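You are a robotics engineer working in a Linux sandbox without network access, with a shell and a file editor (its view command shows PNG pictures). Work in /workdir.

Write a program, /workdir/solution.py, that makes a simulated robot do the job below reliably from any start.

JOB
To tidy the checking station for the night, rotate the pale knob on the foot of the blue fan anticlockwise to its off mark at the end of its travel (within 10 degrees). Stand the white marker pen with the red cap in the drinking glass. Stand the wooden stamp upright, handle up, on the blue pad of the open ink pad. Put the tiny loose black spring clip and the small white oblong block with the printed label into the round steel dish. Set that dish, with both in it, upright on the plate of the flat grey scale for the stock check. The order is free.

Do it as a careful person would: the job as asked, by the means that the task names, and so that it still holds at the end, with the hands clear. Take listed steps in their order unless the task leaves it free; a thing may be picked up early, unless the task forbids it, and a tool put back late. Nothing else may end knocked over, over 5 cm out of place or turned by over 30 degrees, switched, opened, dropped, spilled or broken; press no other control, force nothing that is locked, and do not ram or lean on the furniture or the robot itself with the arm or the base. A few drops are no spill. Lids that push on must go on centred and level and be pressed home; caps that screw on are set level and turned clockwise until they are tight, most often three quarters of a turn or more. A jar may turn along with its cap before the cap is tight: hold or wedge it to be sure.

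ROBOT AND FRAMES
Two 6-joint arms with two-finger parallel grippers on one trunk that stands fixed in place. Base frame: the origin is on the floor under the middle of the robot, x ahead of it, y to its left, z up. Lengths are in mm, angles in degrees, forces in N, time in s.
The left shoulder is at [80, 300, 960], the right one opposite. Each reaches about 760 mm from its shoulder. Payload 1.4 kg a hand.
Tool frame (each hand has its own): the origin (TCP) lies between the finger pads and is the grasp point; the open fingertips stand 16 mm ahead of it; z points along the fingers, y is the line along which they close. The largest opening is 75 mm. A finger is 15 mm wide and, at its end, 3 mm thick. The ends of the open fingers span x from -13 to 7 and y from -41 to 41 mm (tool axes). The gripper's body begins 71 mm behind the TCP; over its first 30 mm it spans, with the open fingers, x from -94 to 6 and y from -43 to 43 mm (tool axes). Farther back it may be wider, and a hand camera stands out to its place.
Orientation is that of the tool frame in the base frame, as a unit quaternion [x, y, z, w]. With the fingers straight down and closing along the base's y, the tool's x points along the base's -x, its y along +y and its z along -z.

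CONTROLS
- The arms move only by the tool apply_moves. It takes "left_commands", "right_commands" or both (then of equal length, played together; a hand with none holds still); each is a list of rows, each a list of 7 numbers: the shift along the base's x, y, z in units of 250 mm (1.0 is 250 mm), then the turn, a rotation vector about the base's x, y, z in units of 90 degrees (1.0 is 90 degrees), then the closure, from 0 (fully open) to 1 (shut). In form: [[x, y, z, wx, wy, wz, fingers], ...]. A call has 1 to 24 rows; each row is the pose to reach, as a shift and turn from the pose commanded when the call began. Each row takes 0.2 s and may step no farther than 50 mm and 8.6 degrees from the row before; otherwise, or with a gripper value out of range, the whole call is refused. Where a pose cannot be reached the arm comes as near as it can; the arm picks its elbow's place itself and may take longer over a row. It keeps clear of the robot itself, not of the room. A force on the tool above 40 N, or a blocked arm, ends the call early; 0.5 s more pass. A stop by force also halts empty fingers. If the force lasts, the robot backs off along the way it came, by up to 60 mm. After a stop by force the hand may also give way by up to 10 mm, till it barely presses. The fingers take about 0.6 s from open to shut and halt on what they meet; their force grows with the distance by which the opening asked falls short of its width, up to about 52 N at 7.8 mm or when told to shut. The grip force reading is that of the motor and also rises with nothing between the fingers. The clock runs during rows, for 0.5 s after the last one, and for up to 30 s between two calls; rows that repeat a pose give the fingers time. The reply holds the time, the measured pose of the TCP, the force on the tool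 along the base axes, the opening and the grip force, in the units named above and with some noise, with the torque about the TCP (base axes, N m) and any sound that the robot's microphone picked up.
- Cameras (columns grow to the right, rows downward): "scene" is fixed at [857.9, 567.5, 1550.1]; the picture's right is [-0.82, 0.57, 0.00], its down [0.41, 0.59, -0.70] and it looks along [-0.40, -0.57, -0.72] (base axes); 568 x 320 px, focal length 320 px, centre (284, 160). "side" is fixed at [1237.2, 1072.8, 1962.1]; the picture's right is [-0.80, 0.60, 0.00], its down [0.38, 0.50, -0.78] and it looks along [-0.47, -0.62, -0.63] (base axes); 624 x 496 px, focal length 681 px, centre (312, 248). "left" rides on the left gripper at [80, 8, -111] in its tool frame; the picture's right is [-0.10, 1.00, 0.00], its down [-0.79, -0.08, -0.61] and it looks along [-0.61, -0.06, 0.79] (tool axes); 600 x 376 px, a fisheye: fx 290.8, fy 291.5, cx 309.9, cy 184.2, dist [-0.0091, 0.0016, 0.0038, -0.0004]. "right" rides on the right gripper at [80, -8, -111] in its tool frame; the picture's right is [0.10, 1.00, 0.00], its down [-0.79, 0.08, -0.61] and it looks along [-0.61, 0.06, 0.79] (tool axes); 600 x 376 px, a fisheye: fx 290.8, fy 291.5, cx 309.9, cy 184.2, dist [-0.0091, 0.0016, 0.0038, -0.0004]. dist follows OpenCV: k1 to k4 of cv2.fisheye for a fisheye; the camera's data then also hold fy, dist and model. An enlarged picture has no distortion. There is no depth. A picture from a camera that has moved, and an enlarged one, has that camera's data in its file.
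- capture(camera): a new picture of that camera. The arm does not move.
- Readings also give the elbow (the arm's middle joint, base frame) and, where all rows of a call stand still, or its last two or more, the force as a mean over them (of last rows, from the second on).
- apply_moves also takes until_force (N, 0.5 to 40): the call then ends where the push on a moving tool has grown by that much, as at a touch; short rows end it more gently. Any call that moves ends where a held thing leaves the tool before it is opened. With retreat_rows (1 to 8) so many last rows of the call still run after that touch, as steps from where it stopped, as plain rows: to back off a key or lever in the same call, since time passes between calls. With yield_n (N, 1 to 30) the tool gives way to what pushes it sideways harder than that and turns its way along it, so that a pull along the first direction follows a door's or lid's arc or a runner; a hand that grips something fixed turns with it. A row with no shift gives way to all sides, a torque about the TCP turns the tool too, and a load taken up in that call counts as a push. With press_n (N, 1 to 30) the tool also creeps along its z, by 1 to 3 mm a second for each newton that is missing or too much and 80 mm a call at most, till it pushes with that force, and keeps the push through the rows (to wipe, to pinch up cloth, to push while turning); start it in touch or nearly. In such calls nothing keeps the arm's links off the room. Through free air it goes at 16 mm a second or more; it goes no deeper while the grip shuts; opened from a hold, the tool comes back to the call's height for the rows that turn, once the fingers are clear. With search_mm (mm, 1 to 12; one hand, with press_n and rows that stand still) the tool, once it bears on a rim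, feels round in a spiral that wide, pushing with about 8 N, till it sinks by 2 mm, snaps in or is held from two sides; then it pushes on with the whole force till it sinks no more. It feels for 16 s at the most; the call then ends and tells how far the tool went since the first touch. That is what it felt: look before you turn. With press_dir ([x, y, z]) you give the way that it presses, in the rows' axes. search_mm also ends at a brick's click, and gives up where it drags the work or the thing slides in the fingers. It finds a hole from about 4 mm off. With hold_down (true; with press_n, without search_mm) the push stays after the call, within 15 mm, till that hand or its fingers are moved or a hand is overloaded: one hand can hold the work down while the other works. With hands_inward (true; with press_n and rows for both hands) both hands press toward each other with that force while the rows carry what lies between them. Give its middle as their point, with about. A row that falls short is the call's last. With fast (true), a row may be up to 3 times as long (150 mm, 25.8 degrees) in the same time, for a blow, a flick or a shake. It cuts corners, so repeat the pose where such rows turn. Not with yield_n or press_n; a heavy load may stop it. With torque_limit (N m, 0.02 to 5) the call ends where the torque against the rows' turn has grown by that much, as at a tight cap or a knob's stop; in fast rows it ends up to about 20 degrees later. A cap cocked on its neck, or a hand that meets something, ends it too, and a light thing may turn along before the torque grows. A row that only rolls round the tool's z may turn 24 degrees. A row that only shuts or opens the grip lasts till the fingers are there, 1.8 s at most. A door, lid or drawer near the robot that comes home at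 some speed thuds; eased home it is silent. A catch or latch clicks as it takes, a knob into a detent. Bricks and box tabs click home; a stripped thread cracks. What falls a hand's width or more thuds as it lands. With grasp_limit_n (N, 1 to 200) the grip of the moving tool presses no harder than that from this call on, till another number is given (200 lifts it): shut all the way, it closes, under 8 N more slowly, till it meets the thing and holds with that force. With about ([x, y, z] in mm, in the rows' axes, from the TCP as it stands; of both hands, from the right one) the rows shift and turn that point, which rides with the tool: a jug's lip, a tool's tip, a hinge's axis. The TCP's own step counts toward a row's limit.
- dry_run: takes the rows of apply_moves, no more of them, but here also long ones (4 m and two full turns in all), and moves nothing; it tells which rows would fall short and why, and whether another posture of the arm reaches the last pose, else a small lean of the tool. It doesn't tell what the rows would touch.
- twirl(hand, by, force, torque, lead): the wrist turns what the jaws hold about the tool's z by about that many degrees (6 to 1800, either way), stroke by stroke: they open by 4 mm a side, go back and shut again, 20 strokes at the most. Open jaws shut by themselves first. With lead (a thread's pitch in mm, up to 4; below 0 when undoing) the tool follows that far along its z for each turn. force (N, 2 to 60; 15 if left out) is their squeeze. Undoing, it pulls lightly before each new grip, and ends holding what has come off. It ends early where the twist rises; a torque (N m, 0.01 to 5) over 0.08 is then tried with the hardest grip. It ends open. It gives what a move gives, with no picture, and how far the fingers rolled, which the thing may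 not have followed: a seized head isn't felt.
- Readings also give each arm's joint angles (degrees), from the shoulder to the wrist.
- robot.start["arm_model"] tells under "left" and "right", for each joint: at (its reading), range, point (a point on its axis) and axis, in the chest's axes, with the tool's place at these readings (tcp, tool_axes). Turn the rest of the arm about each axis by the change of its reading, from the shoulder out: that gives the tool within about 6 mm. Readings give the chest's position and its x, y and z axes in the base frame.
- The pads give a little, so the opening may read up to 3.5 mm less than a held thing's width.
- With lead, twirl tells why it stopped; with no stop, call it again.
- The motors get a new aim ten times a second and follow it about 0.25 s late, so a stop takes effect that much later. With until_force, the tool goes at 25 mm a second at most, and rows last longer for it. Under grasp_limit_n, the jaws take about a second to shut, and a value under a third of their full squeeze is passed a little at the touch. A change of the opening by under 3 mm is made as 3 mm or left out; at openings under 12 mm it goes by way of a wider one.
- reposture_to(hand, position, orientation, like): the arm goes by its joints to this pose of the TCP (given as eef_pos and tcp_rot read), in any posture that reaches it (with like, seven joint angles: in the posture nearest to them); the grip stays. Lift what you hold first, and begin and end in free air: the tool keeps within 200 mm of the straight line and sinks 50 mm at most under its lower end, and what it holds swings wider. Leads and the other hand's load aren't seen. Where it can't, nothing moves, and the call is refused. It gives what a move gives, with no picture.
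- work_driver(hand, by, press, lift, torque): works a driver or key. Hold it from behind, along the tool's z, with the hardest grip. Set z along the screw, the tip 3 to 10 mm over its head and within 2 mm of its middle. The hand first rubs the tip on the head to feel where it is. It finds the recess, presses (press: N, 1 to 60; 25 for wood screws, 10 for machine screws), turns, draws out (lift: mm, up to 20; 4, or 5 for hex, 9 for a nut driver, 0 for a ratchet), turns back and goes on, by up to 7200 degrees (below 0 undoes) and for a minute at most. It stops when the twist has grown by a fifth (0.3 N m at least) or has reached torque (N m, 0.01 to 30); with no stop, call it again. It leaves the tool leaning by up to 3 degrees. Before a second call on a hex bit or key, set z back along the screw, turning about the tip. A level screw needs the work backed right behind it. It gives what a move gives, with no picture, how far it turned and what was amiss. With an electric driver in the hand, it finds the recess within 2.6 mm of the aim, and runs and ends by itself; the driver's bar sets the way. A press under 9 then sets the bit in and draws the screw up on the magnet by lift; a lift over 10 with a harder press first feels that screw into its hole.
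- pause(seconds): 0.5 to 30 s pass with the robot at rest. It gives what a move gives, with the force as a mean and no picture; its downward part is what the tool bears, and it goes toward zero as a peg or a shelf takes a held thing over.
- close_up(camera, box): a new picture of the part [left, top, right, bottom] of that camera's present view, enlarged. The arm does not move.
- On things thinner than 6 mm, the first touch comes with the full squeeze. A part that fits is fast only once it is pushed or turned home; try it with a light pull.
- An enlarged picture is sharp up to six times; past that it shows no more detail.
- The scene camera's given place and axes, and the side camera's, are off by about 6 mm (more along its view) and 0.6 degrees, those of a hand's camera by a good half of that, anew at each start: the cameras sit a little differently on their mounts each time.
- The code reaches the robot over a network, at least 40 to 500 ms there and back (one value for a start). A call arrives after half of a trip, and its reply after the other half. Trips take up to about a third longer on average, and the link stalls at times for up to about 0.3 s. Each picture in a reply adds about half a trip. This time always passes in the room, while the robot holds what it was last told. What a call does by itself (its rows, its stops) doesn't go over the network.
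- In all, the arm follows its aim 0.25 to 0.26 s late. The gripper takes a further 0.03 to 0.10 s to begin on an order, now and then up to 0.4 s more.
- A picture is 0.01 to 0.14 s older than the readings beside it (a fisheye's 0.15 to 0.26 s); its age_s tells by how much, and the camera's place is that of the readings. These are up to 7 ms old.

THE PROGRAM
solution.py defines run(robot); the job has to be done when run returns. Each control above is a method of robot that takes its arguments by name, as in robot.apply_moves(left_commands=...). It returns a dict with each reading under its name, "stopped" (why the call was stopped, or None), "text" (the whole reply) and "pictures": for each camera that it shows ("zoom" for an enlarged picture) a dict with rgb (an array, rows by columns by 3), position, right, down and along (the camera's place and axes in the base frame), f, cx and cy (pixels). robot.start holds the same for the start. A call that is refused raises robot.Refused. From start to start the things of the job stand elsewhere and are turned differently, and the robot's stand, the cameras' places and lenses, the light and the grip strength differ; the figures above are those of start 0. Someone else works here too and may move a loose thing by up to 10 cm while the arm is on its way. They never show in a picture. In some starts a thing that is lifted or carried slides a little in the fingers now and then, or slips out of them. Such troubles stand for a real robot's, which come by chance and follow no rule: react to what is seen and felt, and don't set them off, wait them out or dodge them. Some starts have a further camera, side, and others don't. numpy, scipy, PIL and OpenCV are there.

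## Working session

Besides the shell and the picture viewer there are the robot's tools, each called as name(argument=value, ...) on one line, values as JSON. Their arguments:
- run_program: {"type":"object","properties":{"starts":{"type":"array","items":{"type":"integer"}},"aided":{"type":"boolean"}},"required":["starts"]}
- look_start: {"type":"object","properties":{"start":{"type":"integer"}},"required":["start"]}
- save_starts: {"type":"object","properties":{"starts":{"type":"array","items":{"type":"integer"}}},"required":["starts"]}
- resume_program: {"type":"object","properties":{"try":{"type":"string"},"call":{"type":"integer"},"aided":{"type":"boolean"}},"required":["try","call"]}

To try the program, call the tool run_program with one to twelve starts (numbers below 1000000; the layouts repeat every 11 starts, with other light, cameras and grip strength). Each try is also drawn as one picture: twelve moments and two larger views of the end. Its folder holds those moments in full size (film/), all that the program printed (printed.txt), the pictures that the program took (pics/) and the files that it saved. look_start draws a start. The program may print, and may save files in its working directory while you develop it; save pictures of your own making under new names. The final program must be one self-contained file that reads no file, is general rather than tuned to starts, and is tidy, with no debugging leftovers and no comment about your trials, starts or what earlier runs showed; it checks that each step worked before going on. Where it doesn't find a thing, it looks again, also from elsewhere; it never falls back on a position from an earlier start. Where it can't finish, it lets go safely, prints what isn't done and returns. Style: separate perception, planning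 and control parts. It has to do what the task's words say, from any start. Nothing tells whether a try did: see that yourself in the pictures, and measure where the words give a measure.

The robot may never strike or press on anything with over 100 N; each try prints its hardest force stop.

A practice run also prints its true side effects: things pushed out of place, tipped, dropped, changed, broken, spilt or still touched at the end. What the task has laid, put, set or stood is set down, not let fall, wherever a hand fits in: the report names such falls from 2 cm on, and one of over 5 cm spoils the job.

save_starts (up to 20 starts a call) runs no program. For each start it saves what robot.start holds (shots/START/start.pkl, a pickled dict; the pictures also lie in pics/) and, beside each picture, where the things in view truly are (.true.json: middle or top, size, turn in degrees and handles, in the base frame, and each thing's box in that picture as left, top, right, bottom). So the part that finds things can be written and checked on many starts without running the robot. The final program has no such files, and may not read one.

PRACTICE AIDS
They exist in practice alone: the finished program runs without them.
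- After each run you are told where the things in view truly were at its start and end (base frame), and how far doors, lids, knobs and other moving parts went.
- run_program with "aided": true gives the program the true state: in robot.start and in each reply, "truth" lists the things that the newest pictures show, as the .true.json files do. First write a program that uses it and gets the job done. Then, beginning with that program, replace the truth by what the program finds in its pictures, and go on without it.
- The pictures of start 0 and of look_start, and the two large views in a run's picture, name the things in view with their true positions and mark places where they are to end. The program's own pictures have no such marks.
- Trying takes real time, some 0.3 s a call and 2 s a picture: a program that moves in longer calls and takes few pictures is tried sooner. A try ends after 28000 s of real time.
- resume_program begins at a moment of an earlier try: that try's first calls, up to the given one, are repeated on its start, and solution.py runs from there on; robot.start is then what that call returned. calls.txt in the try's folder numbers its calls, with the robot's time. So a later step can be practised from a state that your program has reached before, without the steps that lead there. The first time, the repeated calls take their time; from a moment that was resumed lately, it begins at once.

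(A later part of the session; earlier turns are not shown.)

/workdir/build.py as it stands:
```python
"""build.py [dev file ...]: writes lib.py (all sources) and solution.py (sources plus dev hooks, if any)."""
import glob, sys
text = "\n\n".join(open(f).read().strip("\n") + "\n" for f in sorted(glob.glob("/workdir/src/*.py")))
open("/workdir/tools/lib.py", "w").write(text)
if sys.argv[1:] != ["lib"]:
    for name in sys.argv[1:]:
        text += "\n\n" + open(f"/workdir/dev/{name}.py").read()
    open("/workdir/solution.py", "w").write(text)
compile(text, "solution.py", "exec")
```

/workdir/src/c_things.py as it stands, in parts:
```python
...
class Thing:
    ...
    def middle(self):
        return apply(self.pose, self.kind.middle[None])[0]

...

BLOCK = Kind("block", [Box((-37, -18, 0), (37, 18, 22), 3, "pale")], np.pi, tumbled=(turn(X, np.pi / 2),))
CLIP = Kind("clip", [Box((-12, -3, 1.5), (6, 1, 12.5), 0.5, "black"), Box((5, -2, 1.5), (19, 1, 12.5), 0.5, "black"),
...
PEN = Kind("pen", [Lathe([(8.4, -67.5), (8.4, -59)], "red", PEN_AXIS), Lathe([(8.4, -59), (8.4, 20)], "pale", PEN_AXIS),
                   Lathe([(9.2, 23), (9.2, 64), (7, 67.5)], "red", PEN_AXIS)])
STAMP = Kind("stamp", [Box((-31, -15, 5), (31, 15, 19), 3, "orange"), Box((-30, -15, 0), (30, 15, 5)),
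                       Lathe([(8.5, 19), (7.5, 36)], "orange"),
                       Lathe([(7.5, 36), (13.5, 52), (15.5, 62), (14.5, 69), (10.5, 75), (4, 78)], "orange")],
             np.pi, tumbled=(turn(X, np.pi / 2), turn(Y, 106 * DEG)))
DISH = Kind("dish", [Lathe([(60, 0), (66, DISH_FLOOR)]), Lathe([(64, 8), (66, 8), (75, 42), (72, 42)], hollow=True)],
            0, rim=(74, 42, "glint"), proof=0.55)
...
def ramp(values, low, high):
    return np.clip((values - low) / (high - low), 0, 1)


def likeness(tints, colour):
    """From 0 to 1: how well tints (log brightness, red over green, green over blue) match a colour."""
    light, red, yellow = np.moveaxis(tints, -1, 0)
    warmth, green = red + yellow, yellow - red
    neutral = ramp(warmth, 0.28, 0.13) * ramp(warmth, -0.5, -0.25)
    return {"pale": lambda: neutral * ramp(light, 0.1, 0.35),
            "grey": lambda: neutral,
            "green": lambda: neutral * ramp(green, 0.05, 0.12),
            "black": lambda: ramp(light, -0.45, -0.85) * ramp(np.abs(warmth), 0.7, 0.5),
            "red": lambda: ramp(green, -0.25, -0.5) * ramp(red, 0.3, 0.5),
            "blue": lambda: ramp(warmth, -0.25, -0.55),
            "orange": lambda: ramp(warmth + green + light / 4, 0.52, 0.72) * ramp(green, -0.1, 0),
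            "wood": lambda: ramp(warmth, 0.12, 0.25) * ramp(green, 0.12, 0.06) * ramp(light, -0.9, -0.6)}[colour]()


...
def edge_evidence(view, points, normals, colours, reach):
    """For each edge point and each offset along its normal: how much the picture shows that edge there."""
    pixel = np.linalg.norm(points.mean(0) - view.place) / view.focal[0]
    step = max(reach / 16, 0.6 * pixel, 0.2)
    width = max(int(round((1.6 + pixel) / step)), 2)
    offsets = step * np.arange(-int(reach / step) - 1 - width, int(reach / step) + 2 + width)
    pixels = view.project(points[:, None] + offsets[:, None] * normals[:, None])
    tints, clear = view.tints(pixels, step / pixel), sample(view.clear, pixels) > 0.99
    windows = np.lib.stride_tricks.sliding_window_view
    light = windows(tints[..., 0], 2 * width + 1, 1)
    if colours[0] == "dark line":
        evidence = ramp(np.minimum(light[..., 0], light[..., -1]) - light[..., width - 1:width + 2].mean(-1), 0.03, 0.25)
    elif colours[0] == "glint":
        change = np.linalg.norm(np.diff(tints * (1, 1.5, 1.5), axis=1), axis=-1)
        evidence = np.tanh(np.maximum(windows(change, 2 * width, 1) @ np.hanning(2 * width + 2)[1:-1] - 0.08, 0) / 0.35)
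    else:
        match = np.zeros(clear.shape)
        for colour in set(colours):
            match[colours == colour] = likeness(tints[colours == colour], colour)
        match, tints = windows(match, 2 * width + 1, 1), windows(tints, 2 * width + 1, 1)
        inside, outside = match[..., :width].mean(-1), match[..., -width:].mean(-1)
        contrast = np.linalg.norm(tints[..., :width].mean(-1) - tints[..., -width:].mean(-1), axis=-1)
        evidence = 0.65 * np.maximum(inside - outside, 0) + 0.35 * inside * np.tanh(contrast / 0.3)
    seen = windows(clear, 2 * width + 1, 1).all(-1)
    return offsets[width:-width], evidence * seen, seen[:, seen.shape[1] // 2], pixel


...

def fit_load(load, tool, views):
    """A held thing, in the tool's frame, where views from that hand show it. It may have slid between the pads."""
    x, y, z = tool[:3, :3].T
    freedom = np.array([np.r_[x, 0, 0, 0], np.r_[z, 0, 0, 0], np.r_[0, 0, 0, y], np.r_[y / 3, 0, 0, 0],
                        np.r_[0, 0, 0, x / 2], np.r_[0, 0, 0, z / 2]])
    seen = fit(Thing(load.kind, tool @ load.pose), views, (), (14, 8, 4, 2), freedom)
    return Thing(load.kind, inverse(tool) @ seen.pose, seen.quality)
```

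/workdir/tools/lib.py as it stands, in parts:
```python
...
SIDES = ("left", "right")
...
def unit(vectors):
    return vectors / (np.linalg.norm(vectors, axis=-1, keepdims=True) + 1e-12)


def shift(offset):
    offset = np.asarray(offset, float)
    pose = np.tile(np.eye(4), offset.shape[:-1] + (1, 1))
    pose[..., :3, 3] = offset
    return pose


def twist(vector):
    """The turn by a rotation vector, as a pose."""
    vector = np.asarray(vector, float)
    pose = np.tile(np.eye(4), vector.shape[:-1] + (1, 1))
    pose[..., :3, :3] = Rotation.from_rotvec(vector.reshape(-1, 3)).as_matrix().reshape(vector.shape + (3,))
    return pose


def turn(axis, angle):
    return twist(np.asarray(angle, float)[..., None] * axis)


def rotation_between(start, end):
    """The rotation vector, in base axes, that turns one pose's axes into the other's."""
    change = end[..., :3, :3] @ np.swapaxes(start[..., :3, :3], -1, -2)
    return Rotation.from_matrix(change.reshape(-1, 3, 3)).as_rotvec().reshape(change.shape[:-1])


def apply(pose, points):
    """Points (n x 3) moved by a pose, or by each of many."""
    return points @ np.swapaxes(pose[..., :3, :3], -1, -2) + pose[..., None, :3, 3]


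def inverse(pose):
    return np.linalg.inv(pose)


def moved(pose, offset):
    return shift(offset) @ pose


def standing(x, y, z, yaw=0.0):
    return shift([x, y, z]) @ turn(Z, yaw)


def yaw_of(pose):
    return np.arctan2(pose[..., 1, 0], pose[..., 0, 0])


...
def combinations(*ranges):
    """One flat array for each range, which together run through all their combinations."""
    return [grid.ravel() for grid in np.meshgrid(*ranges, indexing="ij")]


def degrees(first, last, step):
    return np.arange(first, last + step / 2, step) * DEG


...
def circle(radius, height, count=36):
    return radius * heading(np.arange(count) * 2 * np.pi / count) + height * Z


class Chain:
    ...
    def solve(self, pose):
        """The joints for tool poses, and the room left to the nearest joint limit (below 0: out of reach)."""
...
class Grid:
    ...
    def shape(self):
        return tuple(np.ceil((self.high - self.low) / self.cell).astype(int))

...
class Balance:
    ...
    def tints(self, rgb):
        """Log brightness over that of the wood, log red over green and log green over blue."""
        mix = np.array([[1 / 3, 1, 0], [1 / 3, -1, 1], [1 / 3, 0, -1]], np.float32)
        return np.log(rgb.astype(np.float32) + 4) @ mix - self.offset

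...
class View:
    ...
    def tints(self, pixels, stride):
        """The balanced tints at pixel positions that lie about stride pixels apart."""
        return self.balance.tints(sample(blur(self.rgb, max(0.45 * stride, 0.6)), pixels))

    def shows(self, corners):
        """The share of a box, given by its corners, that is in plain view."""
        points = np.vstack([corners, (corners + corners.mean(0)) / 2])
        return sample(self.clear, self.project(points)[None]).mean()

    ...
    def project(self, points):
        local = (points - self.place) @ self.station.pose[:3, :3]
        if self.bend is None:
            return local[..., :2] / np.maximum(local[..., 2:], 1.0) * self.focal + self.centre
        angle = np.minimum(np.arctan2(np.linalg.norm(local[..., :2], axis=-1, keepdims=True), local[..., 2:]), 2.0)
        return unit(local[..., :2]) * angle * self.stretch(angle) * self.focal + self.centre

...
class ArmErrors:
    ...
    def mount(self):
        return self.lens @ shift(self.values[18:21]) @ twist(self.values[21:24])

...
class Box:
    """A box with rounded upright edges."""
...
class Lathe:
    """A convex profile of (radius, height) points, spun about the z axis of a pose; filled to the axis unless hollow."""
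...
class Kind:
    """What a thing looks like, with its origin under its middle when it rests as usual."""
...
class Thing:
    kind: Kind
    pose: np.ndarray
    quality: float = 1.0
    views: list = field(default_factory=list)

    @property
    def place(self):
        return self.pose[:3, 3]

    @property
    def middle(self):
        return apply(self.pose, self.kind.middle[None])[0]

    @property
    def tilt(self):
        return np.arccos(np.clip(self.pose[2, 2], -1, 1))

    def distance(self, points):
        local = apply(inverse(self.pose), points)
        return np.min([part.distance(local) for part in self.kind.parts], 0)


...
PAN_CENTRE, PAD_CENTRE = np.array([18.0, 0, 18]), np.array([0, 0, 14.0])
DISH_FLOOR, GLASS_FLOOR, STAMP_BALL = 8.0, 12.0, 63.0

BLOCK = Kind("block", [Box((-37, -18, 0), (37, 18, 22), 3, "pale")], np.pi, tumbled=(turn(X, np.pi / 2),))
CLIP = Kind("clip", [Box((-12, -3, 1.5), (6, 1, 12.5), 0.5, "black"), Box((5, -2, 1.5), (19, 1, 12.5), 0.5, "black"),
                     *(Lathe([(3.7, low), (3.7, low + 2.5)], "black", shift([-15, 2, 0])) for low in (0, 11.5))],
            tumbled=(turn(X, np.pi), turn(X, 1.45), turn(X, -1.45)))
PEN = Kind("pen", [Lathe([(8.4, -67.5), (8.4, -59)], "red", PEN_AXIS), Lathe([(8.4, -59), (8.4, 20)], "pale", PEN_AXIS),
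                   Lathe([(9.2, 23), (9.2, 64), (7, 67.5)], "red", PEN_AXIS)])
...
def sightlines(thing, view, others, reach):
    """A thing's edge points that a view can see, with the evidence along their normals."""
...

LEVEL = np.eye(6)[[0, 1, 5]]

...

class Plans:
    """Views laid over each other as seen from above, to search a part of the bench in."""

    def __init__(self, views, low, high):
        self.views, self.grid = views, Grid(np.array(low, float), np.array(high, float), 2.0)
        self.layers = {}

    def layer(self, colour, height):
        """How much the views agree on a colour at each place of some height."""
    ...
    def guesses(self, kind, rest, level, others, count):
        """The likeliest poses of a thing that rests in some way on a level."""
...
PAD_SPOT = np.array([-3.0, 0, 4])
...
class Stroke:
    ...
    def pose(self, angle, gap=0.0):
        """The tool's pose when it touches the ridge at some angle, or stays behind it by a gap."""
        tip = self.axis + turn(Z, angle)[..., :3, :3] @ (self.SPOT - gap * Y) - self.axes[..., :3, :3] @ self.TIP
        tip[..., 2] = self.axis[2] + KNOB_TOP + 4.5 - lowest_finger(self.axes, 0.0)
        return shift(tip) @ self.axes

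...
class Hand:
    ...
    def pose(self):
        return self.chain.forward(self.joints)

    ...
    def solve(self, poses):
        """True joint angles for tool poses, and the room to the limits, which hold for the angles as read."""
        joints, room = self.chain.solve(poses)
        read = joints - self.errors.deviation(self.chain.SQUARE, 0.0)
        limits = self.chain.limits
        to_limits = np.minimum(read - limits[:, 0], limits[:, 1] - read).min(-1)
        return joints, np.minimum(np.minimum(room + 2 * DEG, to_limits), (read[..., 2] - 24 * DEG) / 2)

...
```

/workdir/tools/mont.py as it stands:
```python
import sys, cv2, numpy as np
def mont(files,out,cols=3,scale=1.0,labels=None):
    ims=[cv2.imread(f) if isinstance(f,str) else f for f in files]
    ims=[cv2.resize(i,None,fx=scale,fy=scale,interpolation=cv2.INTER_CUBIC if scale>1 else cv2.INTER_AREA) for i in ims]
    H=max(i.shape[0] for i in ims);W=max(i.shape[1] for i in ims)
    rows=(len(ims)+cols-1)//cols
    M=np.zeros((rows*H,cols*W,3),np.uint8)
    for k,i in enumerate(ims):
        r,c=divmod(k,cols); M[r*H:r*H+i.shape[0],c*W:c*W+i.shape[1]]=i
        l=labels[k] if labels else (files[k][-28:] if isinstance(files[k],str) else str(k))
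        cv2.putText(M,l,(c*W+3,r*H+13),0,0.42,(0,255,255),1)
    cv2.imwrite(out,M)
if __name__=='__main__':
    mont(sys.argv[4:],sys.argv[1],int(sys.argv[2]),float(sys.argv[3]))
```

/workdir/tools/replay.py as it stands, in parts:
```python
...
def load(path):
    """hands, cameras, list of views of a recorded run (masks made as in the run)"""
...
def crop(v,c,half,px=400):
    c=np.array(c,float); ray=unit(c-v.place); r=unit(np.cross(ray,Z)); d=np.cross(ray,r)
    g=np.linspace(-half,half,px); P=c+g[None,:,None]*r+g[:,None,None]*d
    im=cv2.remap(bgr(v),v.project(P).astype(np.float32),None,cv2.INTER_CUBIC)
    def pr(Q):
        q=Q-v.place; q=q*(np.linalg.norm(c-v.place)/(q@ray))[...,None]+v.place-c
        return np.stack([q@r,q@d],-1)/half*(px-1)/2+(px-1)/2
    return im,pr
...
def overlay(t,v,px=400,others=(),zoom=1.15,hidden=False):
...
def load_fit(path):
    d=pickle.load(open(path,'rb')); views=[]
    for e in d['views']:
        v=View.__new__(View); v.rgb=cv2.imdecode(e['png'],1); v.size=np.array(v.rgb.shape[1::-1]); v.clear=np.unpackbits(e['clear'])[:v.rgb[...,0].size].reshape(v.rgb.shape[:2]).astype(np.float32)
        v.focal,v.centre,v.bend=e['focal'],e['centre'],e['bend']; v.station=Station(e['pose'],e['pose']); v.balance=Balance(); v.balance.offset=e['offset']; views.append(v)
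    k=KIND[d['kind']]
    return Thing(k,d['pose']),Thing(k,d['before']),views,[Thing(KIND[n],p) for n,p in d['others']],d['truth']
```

View /workdir/v/a.png

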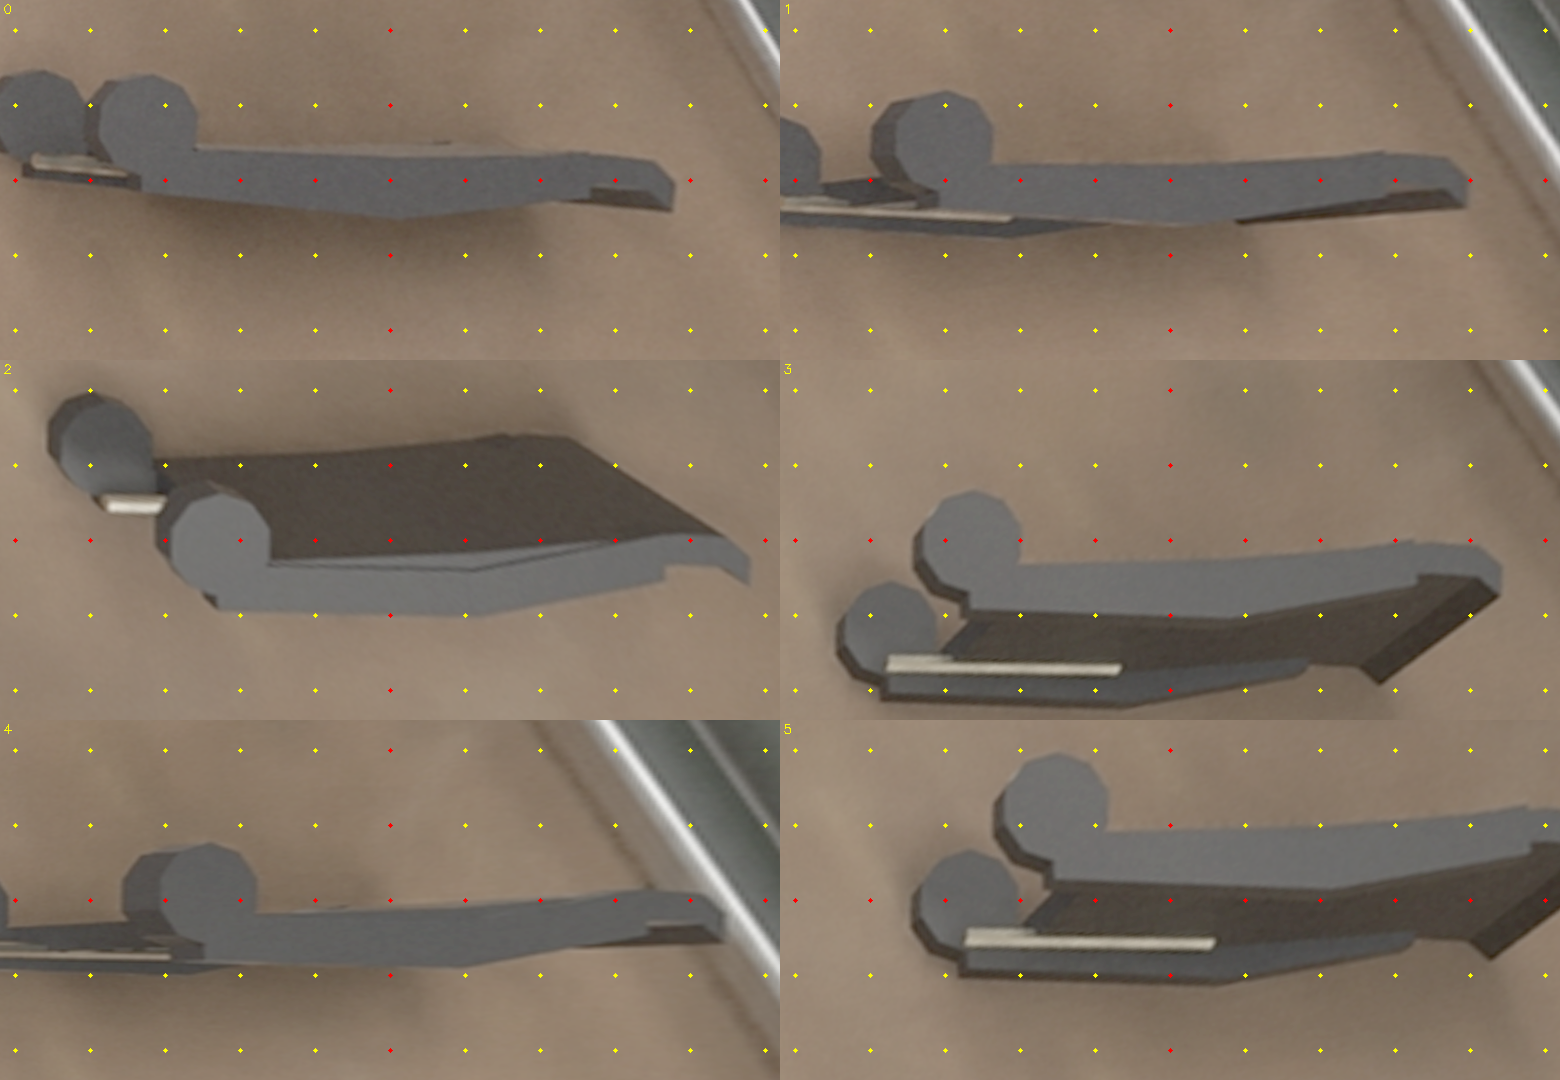

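```bash
cd /workdir && cp -r src /workdir/dev/src_run009 && python - <<'E'
import re
p='/workdir/src/c_things.py'; s=open(p).read()
old=s[s.index("LEVEL = np.eye(6)"):s.index("class Plans:")]
new='''LEVEL = np.diag([25, 25, 0, 0, 0, 0.5])
FREE = np.diag([25, 25, 25, 0.4, 0.4, 0.5])


def fit(thing, views, others=(), reaches=(10, 5, 2.5), freedom=LEVEL):
    """The thing, moved to where its edges lie on those in the views, and rated by how much of them shows.

    The rows of freedom are the shifts and turns (about its middle) by which it is likely to be off.
    """
    thing = Thing(thing.kind, thing.pose, 0.0, list(views))
    views = [view for view in views if view.shows(apply(thing.pose, thing.kind.corners))]
    used = np.zeros(len(freedom))
    for reach in reaches if views else ():
        equations = [edge_equations(thing, view, others, reach) for view in views]
        slopes, misses, weights = (np.concatenate(column) for column in zip(*equations))
        slopes, step = slopes @ freedom.T, np.zeros(len(freedom))
        for tolerance in np.geomspace(reach, max(reach / 6, 0.6), 5):
            weighted = slopes.T * weights / (1 + ((misses - slopes @ step) / tolerance) ** 2) ** 2
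            step = np.linalg.solve(weighted @ slopes + np.eye(len(step)), weighted @ misses - used)
        used += step
        thing.pose = moved(pivoted(thing.pose, thing.middle, step @ freedom[:, 3:]), step @ freedom[:, :3])
    shown = 0.0
    for view in views:
        _, _, offsets, evidence, share, pixel = sightlines(thing, view, others, 2.0)
        if share > 0.25:
            shown += evidence[:, np.abs(offsets) < 1.2 + pixel / 2].max(1).mean() * share / (0.5 + pixel)
            thing.exposure += share / (0.5 + pixel)
    thing.quality = shown / max(thing.exposure, 0.25)
    return thing


def edge_equations(thing, view, others, reach):
    """How a thing's edge points move across their edges with its pose, how far they should, and how surely."""
    points, normals, offsets, evidence, share, pixel = sightlines(thing, view, others, reach)
    favoured = evidence * (1 - 0.4 * (offsets / offsets[-1]) ** 2)
    peak = evidence ** 3 * (np.abs(offsets - offsets[favoured.argmax(1), None]) < 1.0 + pixel)
    weights = favoured.max(1) ** 2 / (0.5 + pixel ** 2) * 16 * share / max(len(points), 1)
    return np.c_[normals, np.cross(points - thing.middle, normals)], peak @ offsets / (peak.sum(1) + 1e-9), weights


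def best_fit(kind, poses, views, others=(), reach=10, freedom=LEVEL):
    """The best of the fits that start from many guesses."""
    rough = sorted((fit(Thing(kind, pose), views, others, (reach,), freedom) for pose in poses), key=rating)
    return max((fit(thing, views, others, (0.7 * reach, 0.4 * reach, 2), freedom) for thing in rough[-4:]), key=rating)


def rating(thing):
    return thing.quality


'''
s=s.replace(old,new)
s=s.replace('''    views: list = field(default_factory=list)

    @property
    def place''','''    views: list = field(default_factory=list)
    exposure: float = 0.0

    @property
    def place''')
old=s[s.index("CLIP = Kind("):s.index("PEN = Kind(")]
new='''CLIP = Kind("clip", [Box((-15, -2.3, 0.4), (4, 1.2, 13.6), 0.3, "black"), Box((3, -1.8, 0.4), (14, 1.6, 13.6), 0.3, "black"),
                     Box((13, -1, 1), (19.5, 1.7, 13), 0.8, "black"),
                     *(Lathe([(3.3, low), (3.3, low + 1.8)], "black", shift([-15, 2.8, 0])) for low in (0, 12.2))],
            tumbled=(turn(X, np.pi), turn(X, 1.62), turn(X, -1.44)))
'''
s=s.replace(old,new).replace("DISH_FLOOR, GLASS_FLOOR, STAMP_BALL = 8.0, 12.0, 63.0","DISH_FLOOR, GLASS_FLOOR, STAMP_BALL = 14.0, 10.0, 63.0")
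open(p,'w').write(s)
p='/workdir/src/a_geometry.py'; s=open(p).read()
s=s.replace('''def standing(x, y, z, yaw=0.0):
    return shift([x, y, z]) @ turn(Z, yaw)
''','''def pivoted(pose, point, vector):
    """A pose turned about a point by a rotation vector."""
    return shift(point) @ twist(vector) @ shift(-point) @ pose
''')
open(p,'w').write(s)
E
grep -n "standing(" src/*.py tools/*.py dev/*.py | grep -v lib.py; python build.py lib
cat > /tmp/c3.py <<'E'
import sys,glob; sys.path.insert(0,'/workdir/tools')
from replay import *
ims=[];lab=[]
for f in ['100/fit_354','100/fit_358','100/fit_796','100/fit_799','100/fit_818','104/fit_557','105/fit_572','105/fit_575','105/fit_1191']:
    t,b,vs,o,T=load_fit(f'runs/009_start{f}_confirm_clip.pkl')
    if '1191' in f: b.pose=moved(b.pose,6*Z)
    poses=[pivoted(b.pose,b.middle,b.pose[:3,:3]@a*np.pi) for a in (0*X,X,Y,Z)]
    t0=time.time(); qs=[fit(Thing(CLIP,p),vs,o,(10,5,3,2)) for p in poses]; r=best_fit(CLIP,poses,vs,o)
    print(f,[round(q.quality,2) for q in qs],round(r.quality,2),r.middle,np.degrees(yaw_of(r.pose)).round(),round(time.time()-t0,2))
    ims.append(overlay(r,vs[0],300,o)); lab.append(f)
mont(ims,'v/a.png',5,labels=lab)
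E
OMP_NUM_THREADS=1 python /tmp/c3.py
```

```text
100/fit_354 [np.float64(0.63), np.float64(0.63), np.float64(0.61), np.float64(0.53)] 0.63 [641.14  -8.27 767.  ] 140.0 0.28
100/fit_358 [np.float64(0.48), np.float64(0.47), np.float64(0.52), np.float64(0.46)] 0.52 [642.62  -5.62 767.  ] -38.0 0.31
100/fit_796 [np.float64(0.46), np.float64(0.47), np.float64(0.61), np.float64(0.59)] 0.6 [638.19 -10.75 767.  ] -30.0 0.28
100/fit_799 [np.float64(0.39), np.float64(0.38), np.float64(0.5), np.float64(0.27)] 0.5 [640.37  -5.89 767.  ] -35.0 0.32
100/fit_818 [np.float64(0.5), np.float64(0.64), np.float64(0.55), np.float64(0.55)] 0.64 [641.52  -3.52 767.  ] -40.0 0.27
104/fit_557 [np.float64(0.62), np.float64(0.62), np.float64(0.64), np.float64(0.55)] 0.66 [656.55  21.36 767.  ] -31.0 0.25
105/fit_572 [np.float64(0.6), np.float64(0.46), np.float64(0.44), np.float64(0.42)] 0.6 [ 592.52 -159.28  767.  ] -35.0 0.27
105/fit_575 [np.float64(0.64), np.float64(0.45), np.float64(0.43), np.float64(0.43)] 0.65 [ 592.44 -159.28  767.  ] -35.0 0.32
105/fit_1191 [np.float64(0.55), np.float64(0.45), np.float64(0.55), np.float64(0.41)] 0.55 [ 417.24 -230.38  799.  ] 82.0 0.28
```

View /workdir/v/a.png

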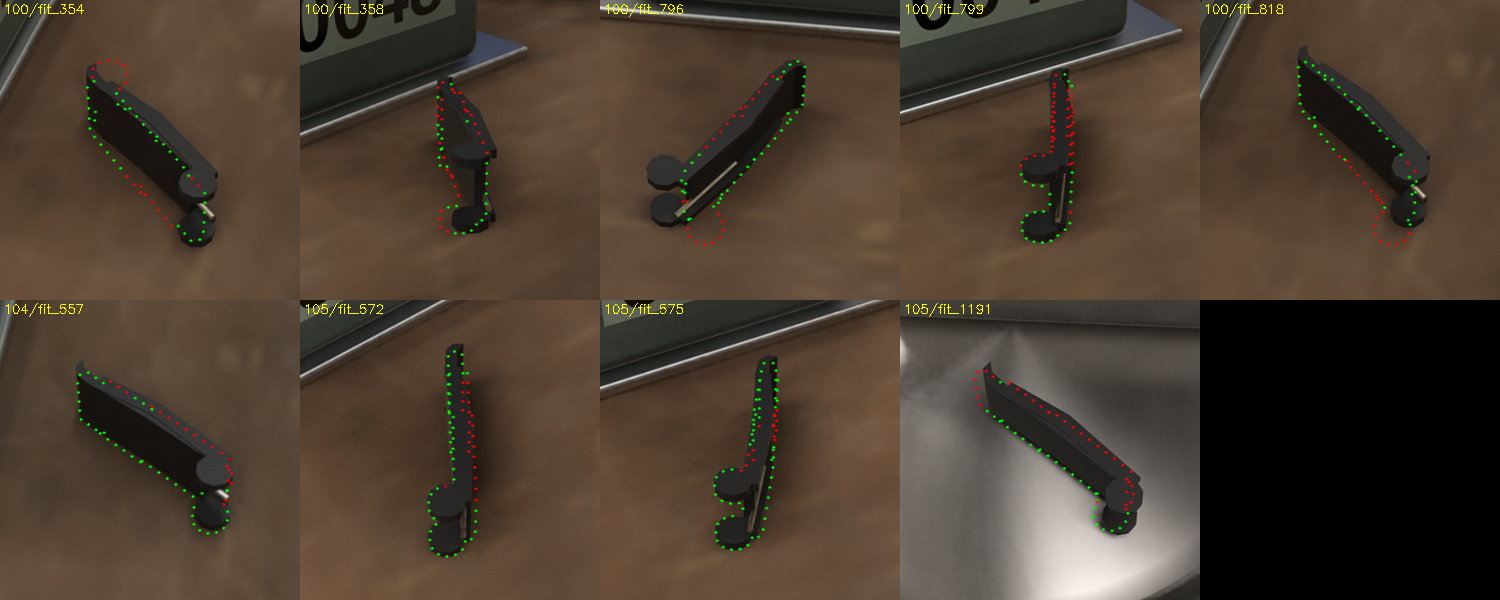

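```bash
cd /workdir && cat > /tmp/c4.py <<'E'
import sys,glob; sys.path.insert(0,'/workdir/tools')
from replay import *
rows=[[],[],[]];
def pics(t,v,half):
    c=t.middle; ray=unit(c-v.place); r=unit(np.cross(ray,Z)); d=np.cross(ray,r)
    g=np.linspace(-half,half,220); P=c+g[None,:,None]*r+g[:,None,None]*d
    T=v.tints(v.project(P),1.5); light=T[...,0]; warm=T[...,1]+T[...,2]
    def cm(x,lo,hi): 
        return cv2.applyColorMap((np.clip((x-lo)/(hi-lo),0,1)*255).astype(np.uint8),cv2.COLORMAP_TURBO)
    return crop(v,c,half,220)[0],cm(light,-1.5,1.5),cm(warm,-.4,.8)
fs=['100/fit_354_confirm_clip','100/fit_358_confirm_clip','104/fit_557_confirm_clip','105/fit_572_confirm_clip','105/fit_1191_confirm_clip','105/fit_520_confirm_block','104/fit_497_confirm_block']
for f in fs:
    t,b,vs,o,T=load_fit(f'runs/009_start{f}.pkl')
    for row,im in zip(rows,pics(t,vs[0],t.kind.radius*1.3)): row.append(im)
bar=cv2.applyColorMap(np.tile(np.linspace(0,255,1540).astype(np.uint8),(30,1)),cv2.COLORMAP_TURBO)
for k in range(7): cv2.putText(bar,f"{-1.5+k*.5:.1f}/{-.4+k*.2:.1f}",(int(k*1540/6)-(80 if k==6 else 0),20),0,.5,(0,0,0) if 0<k<6 else (255,255,255),1)
cv2.imwrite('v/a.png',np.vstack([np.hstack(r) for r in rows]+[bar]))
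E
OMP_NUM_THREADS=1 python /tmp/c4.py
```

```text
(no output)
```

View /workdir/v/a.png

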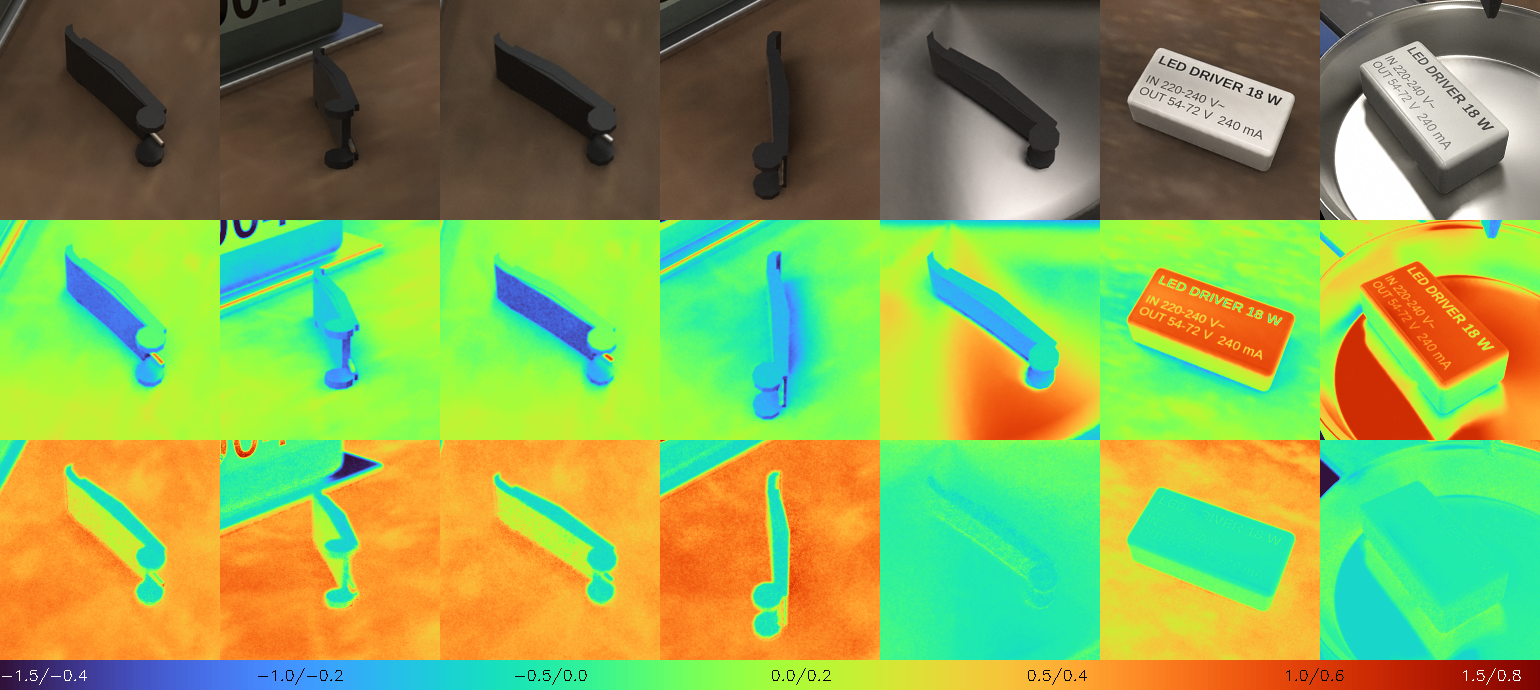

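```bash
cd /workdir && python - <<'E'
p='/workdir/src/c_things.py'; s=open(p).read()
s=s.replace('''"black": lambda: ramp(light, -0.45, -0.85) * ramp(np.abs(warmth), 0.7, 0.5),''','''"black": lambda: ramp(light + 2 * warmth, 0.25, -0.1) * ramp(light, 0.15, -0.1) * ramp(warmth, -0.5, -0.25),''')
old=s[s.index("        match, tints = windows(match"):s.index("    seen = windows(clear")]
new='''        by_colour = 0.65 * (1 - match[:, -width:].mean(1, keepdims=True))
        match, tints = windows(match, 2 * width + 1, 1), windows(tints, 2 * width + 1, 1)
        inside, outside = match[..., :width].mean(-1), match[..., -width:].mean(-1)
        contrast = np.linalg.norm(tints[..., :width].mean(-1) - tints[..., -width:].mean(-1), axis=-1)
        evidence = by_colour * np.maximum(inside - outside, 0) + (1 - by_colour) * inside * np.tanh(contrast / 0.3)
'''
s=s.replace(old,new)
s=s.replace('''[Box((-37, -18, 0), (37, 18, 22), 3, "pale")], np.pi''','''[Box((-37, -18, 1), (37, 18, 21), 3, "grey"), Box((-36.5, -17.5, 0), (36.5, 17.5, 21)),
                       Box((-36.5, -17.5, 21), (36.5, 17.5, 22), 3, "pale")], np.pi''')
open(p,'w').write(s)
E
python build.py lib; OMP_NUM_THREADS=1 python /tmp/c3.py; cp v/a.png v/b.png
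cat > /tmp/c5.py <<'E'
import sys,glob; sys.path.insert(0,'/workdir/tools')
from replay import *
ims=[];lab=[]
for f in ['105/fit_520','105/fit_529','104/fit_439','104/fit_450','100/fit_261','100/fit_266','105/fit_565','104/fit_494','104/fit_497','100/fit_302','100/fit_305']:
    t,b,vs,o,T=load_fit(f'runs/009_start{f}_confirm_block.pkl')
    t0=time.time()
    if b.place[2]>770:
        b.pose=moved(b.pose,6*Z); d=[x for x in o if x.kind is DISH][0]
        spots,yaws=combinations(np.arange(7),degrees(0,160,20))
        g=best_fit(BLOCK,shift(d.place+14*Z+np.vstack([np.zeros(3),circle(20,0,6)])[spots])@turn(Z,yaws),vs,o,12)
        # false: mirrored through the centre
        print('  brute',round(g.quality,2),g.middle,np.degrees(yaw_of(g.pose)).round(),round(time.time()-t0,1), 'free',fit(g,vs,o,(4,2,2),FREE).middle)
    r=fit(b,vs,o,(10,5,3,2))
    print(f,round(r.quality,2),r.middle,np.degrees(yaw_of(r.pose)).round(),len(vs))
    ims.append(overlay(r,vs[0],260,o)); lab.append(f)
for f in ['105/fit_507','105/fit_464','104/fit_428','104/fit_385','100/fit_250']:
    d,b,vs,o,T=load_fit(f'runs/009_start{f}_confirm_dish.pkl')
    spots,yaws=combinations(np.arange(7),degrees(0,160,20))
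    g=best_fit(BLOCK,shift(d.place+14*Z+np.vstack([np.zeros(3),circle(20,0,6)])[spots])@turn(Z,yaws),vs,[d],12)
    print('empty',f,round(g.quality,2))
mont(ims,'v/a.png',6,labels=lab)
a,b=cv2.imread('v/a.png'),cv2.imread('v/b.png'); cv2.imwrite('v/a.png',np.vstack([a,cv2.resize(b,(a.shape[1],b.shape[0]*a.shape[1]//b.shape[1]))]))
E
OMP_NUM_THREADS=1 python /tmp/c5.py
```

```text
100/fit_354 [np.float64(0.67), np.float64(0.77), np.float64(0.93), np.float64(0.65)] 0.93 [641.36  -6.61 767.  ] -34.0 0.27
100/fit_358 [np.float64(0.73), np.float64(0.8), np.float64(0.91), np.float64(0.74)] 0.9 [641.82  -6.46 767.  ] -35.0 0.3
100/fit_796 [np.float64(0.79), np.float64(0.68), np.float64(0.97), np.float64(0.78)] 0.97 [639.97  -5.91 767.  ] -34.0 0.3
100/fit_799 [np.float64(0.74), np.float64(0.65), np.float64(0.95), np.float64(0.64)] 0.95 [640.81  -5.9  767.  ] -35.0 0.33
100/fit_818 [np.float64(0.66), np.float64(0.8), np.float64(0.93), np.float64(0.7)] 0.93 [640.94  -6.86 767.  ] -34.0 0.27
104/fit_557 [np.float64(0.67), np.float64(0.76), np.float64(0.95), np.float64(0.68)] 0.95 [656.5  20.7 767. ] -31.0 0.24
105/fit_572 [np.float64(0.89), np.float64(0.67), np.float64(0.61), np.float64(0.64)] 0.89 [ 592.74 -159.22  767.  ] -35.0 0.3
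105/fit_575 [np.float64(0.94), np.float64(0.62), np.float64(0.68), np.float64(0.65)] 0.94 [ 592.81 -159.24  767.  ] -35.0 0.33
105/fit_1191 [np.float64(0.82), np.float64(0.77), np.float64(0.94), np.float64(0.75)] 0.94 [ 417.21 -232.1   799.  ] 81.0 0.28
105/fit_520 0.96 [ 510.6  -377.55  771.5 ] 85.0 1
105/fit_529 0.95 [ 513.05 -377.94  771.5 ] 85.0 1
104/fit_439 0.92 [ 608.84 -211.11  771.5 ] 92.0 1
104/fit_450 0.95 [ 612.54 -210.58  771.5 ] 92.0 1
100/fit_261 0.89 [ 555.59 -201.78  771.5 ] 102.0 1
100/fit_266 0.93 [ 557.1  -199.97  771.5 ] 102.0 1
  brute 0.86 [ 458.32 -204.98  803.5 ] 119.0 0.9 free [ 461.1  -207.23  798.5 ]
105/fit_565 0.85 [ 458.28 -205.04  803.5 ] -61.0 1
  brute 0.9 [500.58  -6.37 803.5 ] 101.0 0.9 free [501.79  -6.24 801.96]
104/fit_494 0.9 [500.59  -6.36 803.5 ] 101.0 1
  brute 0.84 [500.63  -7.3  803.5 ] 101.0 1.7 free [501.55  -6.35 802.  ]
104/fit_497 0.84 [500.63  -7.28 803.5 ] 101.0 2
  brute 0.68 [477.48 -49.95 803.5 ] 64.0 0.9 free [476.98 -52.6  806.4 ]
100/fit_302 0.68 [477.5 -49.9 803.5] -116.0 1
  brute 0.84 [471.08 -62.25 803.5 ] 64.0 1.8 free [471.65 -61.95 801.77]
100/fit_305 0.6 [477.52 -49.32 803.5 ] -116.0 2
empty 105/fit_507 0.36
empty 105/fit_464 0.34
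empty 104/fit_428 0.42
empty 104/fit_385 0.43
empty 100/fit_250 0.4
```

View /workdir/v/a.png

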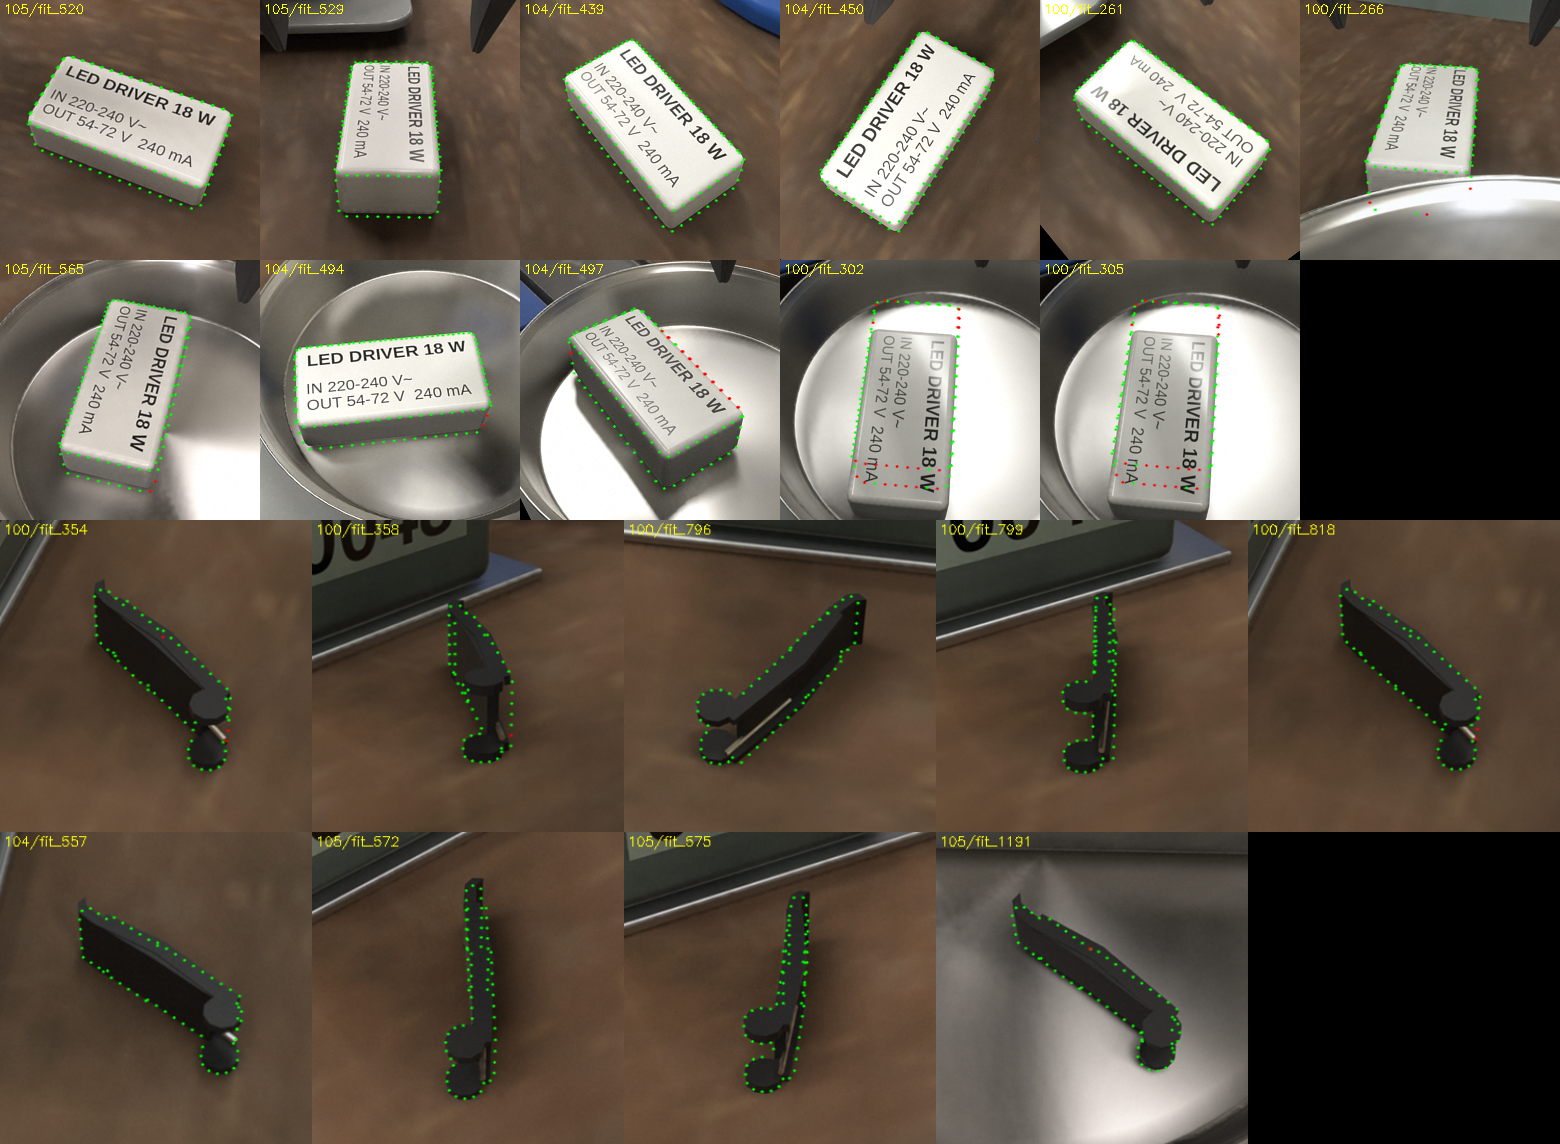

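```bash
cd /workdir && python - <<'E'
p='/workdir/src/c_things.py'; s=open(p).read()
s=s[:s.index("def fit_load(")]+'''def fit_load(load, tool, views):
    """A held thing, in the tool's frame, where views show it. It may have slid, swung or sagged between the pads."""
    expected, pads, (x, y, z) = tool @ load.pose, apply(tool, PAD_SPOT[None])[0], tool[:3, :3].T
    turns = np.array([0.09 * x, 0.12 * y, 0.07 * z])
    freedom = np.block([[np.array([2.5 * x, y, 2.5 * z]), np.zeros((3, 3))],
                        [np.cross(turns, apply(expected, load.kind.middle[None]) - pads), turns]])
    seen = fit(Thing(load.kind, expected), views, (), (5, 3, 2), freedom)
    if seen.quality < 0.8:
        slides, swings, sags = combinations((0, 8), degrees(-72, 72, 12), degrees(-7, 7, 7))
        poses = pivoted(moved(expected, slides[:, None] * unit(y[2] * y - Z)), pads, swings[:, None] * y + sags[:, None] * x)
        other = best_fit(load.kind, poses, views, (), 7, freedom)
        seen = other if other.quality > max(seen.quality + 0.08, 0.6) else seen
    return Thing(load.kind, inverse(tool) @ seen.pose, seen.quality)
'''
s=s.replace("DISH_FLOOR, GLASS_FLOOR, STAMP_BALL = 14.0,","DISH_FLOOR, GLASS_FLOOR, STAMP_BALL = 13.5,")
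open(p,'w').write(s)
E
python build.py lib
cat > /tmp/c6.py <<'E'
import sys,glob; sys.path.insert(0,'/workdir/tools')
from replay import *
ims=[];lab=[]
start=pickle.load(open('runs/007_start100/cal.pkl','rb'))[1]
for f in sorted(glob.glob('runs/009_start*/fit_*_load_*.pkl')):
    n=int(f.split('_')[-3]); run=f[14:17]
    if (run,n) in (('105',432),('105',491),('105',552),('105',596),('105',603),('105',615),('105',727),('104',354),('104',411),('104',640),('100',233),('100',292),('100',424)): continue
    t,b,vs,o,T=load_fit(f); v=vs[0]
    tools=[v.station.pose@inverse(start[s].mount()) for s in SIDES]
    side=0 if t.kind in (STAMP,PEN) else 1
    tool=tools[side]; load=Thing(t.kind,inverse(tool)@b.pose)
    t0=time.time(); r=fit_load(load,tool,vs); q0=fit(b,vs,(),()).quality
    print(run,n,t.kind.name,f"old {t.quality:.2f} prior {q0:.2f} new {r.quality:.2f}",r.middle-load.middle,np.degrees(rotation_between(load.pose,r.pose)),round(time.time()-t0,1))
    ims.append(overlay(Thing(t.kind,tool@r.pose),v,220)); lab.append(f"{run} {n}")
mont(ims,'v/a.png',7,labels=lab)
E
OMP_NUM_THREADS=1 python /tmp/c6.py
```

```text
100 229 dish old 1.00 prior 0.36 new 0.79 [-3.42  0.65 13.42] [-3.65 -1.12 -3.54] 0.2
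100 277 block old 1.00 prior 0.70 new 0.73 [-0.78 -0.13 -0.27] [ 1.95 -0.81  0.09] 0.5
100 283 block old 1.00 prior 0.61 new 0.65 [-0.36  0.19 -0.48] [-0.5   0.25  0.17] 0.5
100 288 block old 1.00 prior 0.83 new 0.84 [ 0.4  -0.03  0.34] [ 0.59 -1.64  0.85] 0.0
100 415 stamp old 1.00 prior 0.57 new 0.79 [-1.54 -0.54  0.27] [ 1.05 -3.34 -1.45] 0.4
100 657 pen old 1.00 prior 0.85 new 0.88 [ 0.44  0.25 -3.27] [0.12 4.19 0.41] 0.0
100 664 pen old 1.00 prior 0.74 new 0.75 [-0.19 -0.22  1.83] [-0.14 -2.31 -0.34] 0.4
104 345 dish old 1.00 prior 0.40 new 0.88 [-2.54 -0.33 -2.56] [  0.76 -14.05  -1.3 ] 0.2
104 403 dish old 1.00 prior 0.54 new 0.91 [-3.52  0.25 12.6 ] [-3.75 -1.82 -3.45] 0.2
104 467 block old 1.00 prior 0.84 new 0.91 [0.97 0.09 0.8 ] [1.46 0.82 0.62] 0.0
104 477 block old 1.00 prior 0.76 new 0.85 [ 0.26  0.11 -1.3 ] [-0.18 -3.03  0.18] 0.0
104 631 stamp old 1.00 prior 0.68 new 0.82 [0.53 0.19 1.34] [-0.92 -2.78  1.26] 0.0
104 731 pen old 1.00 prior 0.82 new 0.83 [-0.56 -0.69 -0.57] [ 0.03  0.81 -0.62] 0.0
104 741 pen old 1.00 prior 0.82 new 0.83 [-0.15  0.38  0.05] [-0.13  0.09  0.51] 0.0
105 423 dish old 1.00 prior 0.58 new 0.90 [-0.44 -0.01  8.91] [-2.3  -1.46 -1.21] 0.2
105 483 dish old 1.00 prior 0.71 new 0.90 [-0.04 -0.24  8.48] [-2.22 -0.53 -0.99] 0.2
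105 546 block old 1.00 prior 0.64 new 0.80 [-1.7  -0.   -0.59] [-0.1   1.7   0.24] 0.0
105 587 clip old 1.00 prior 0.00 new 0.99 [-6.69 -0.99  9.64] [  1.03 -49.45  -3.99] 0.5
105 719 stamp old 1.00 prior 0.92 new 0.94 [-0.08 -0.03  0.96] [ 0.04 -2.74  0.51] 0.0
105 781 pen old 1.00 prior 0.85 new 0.86 [0.   0.8  0.42] [ 0.32 -0.3   0.4 ] 0.0
105 791 pen old 1.00 prior 0.70 new 0.64 [-0.95  0.27  1.43] [ 0.12 -1.32  0.21] 0.4
```

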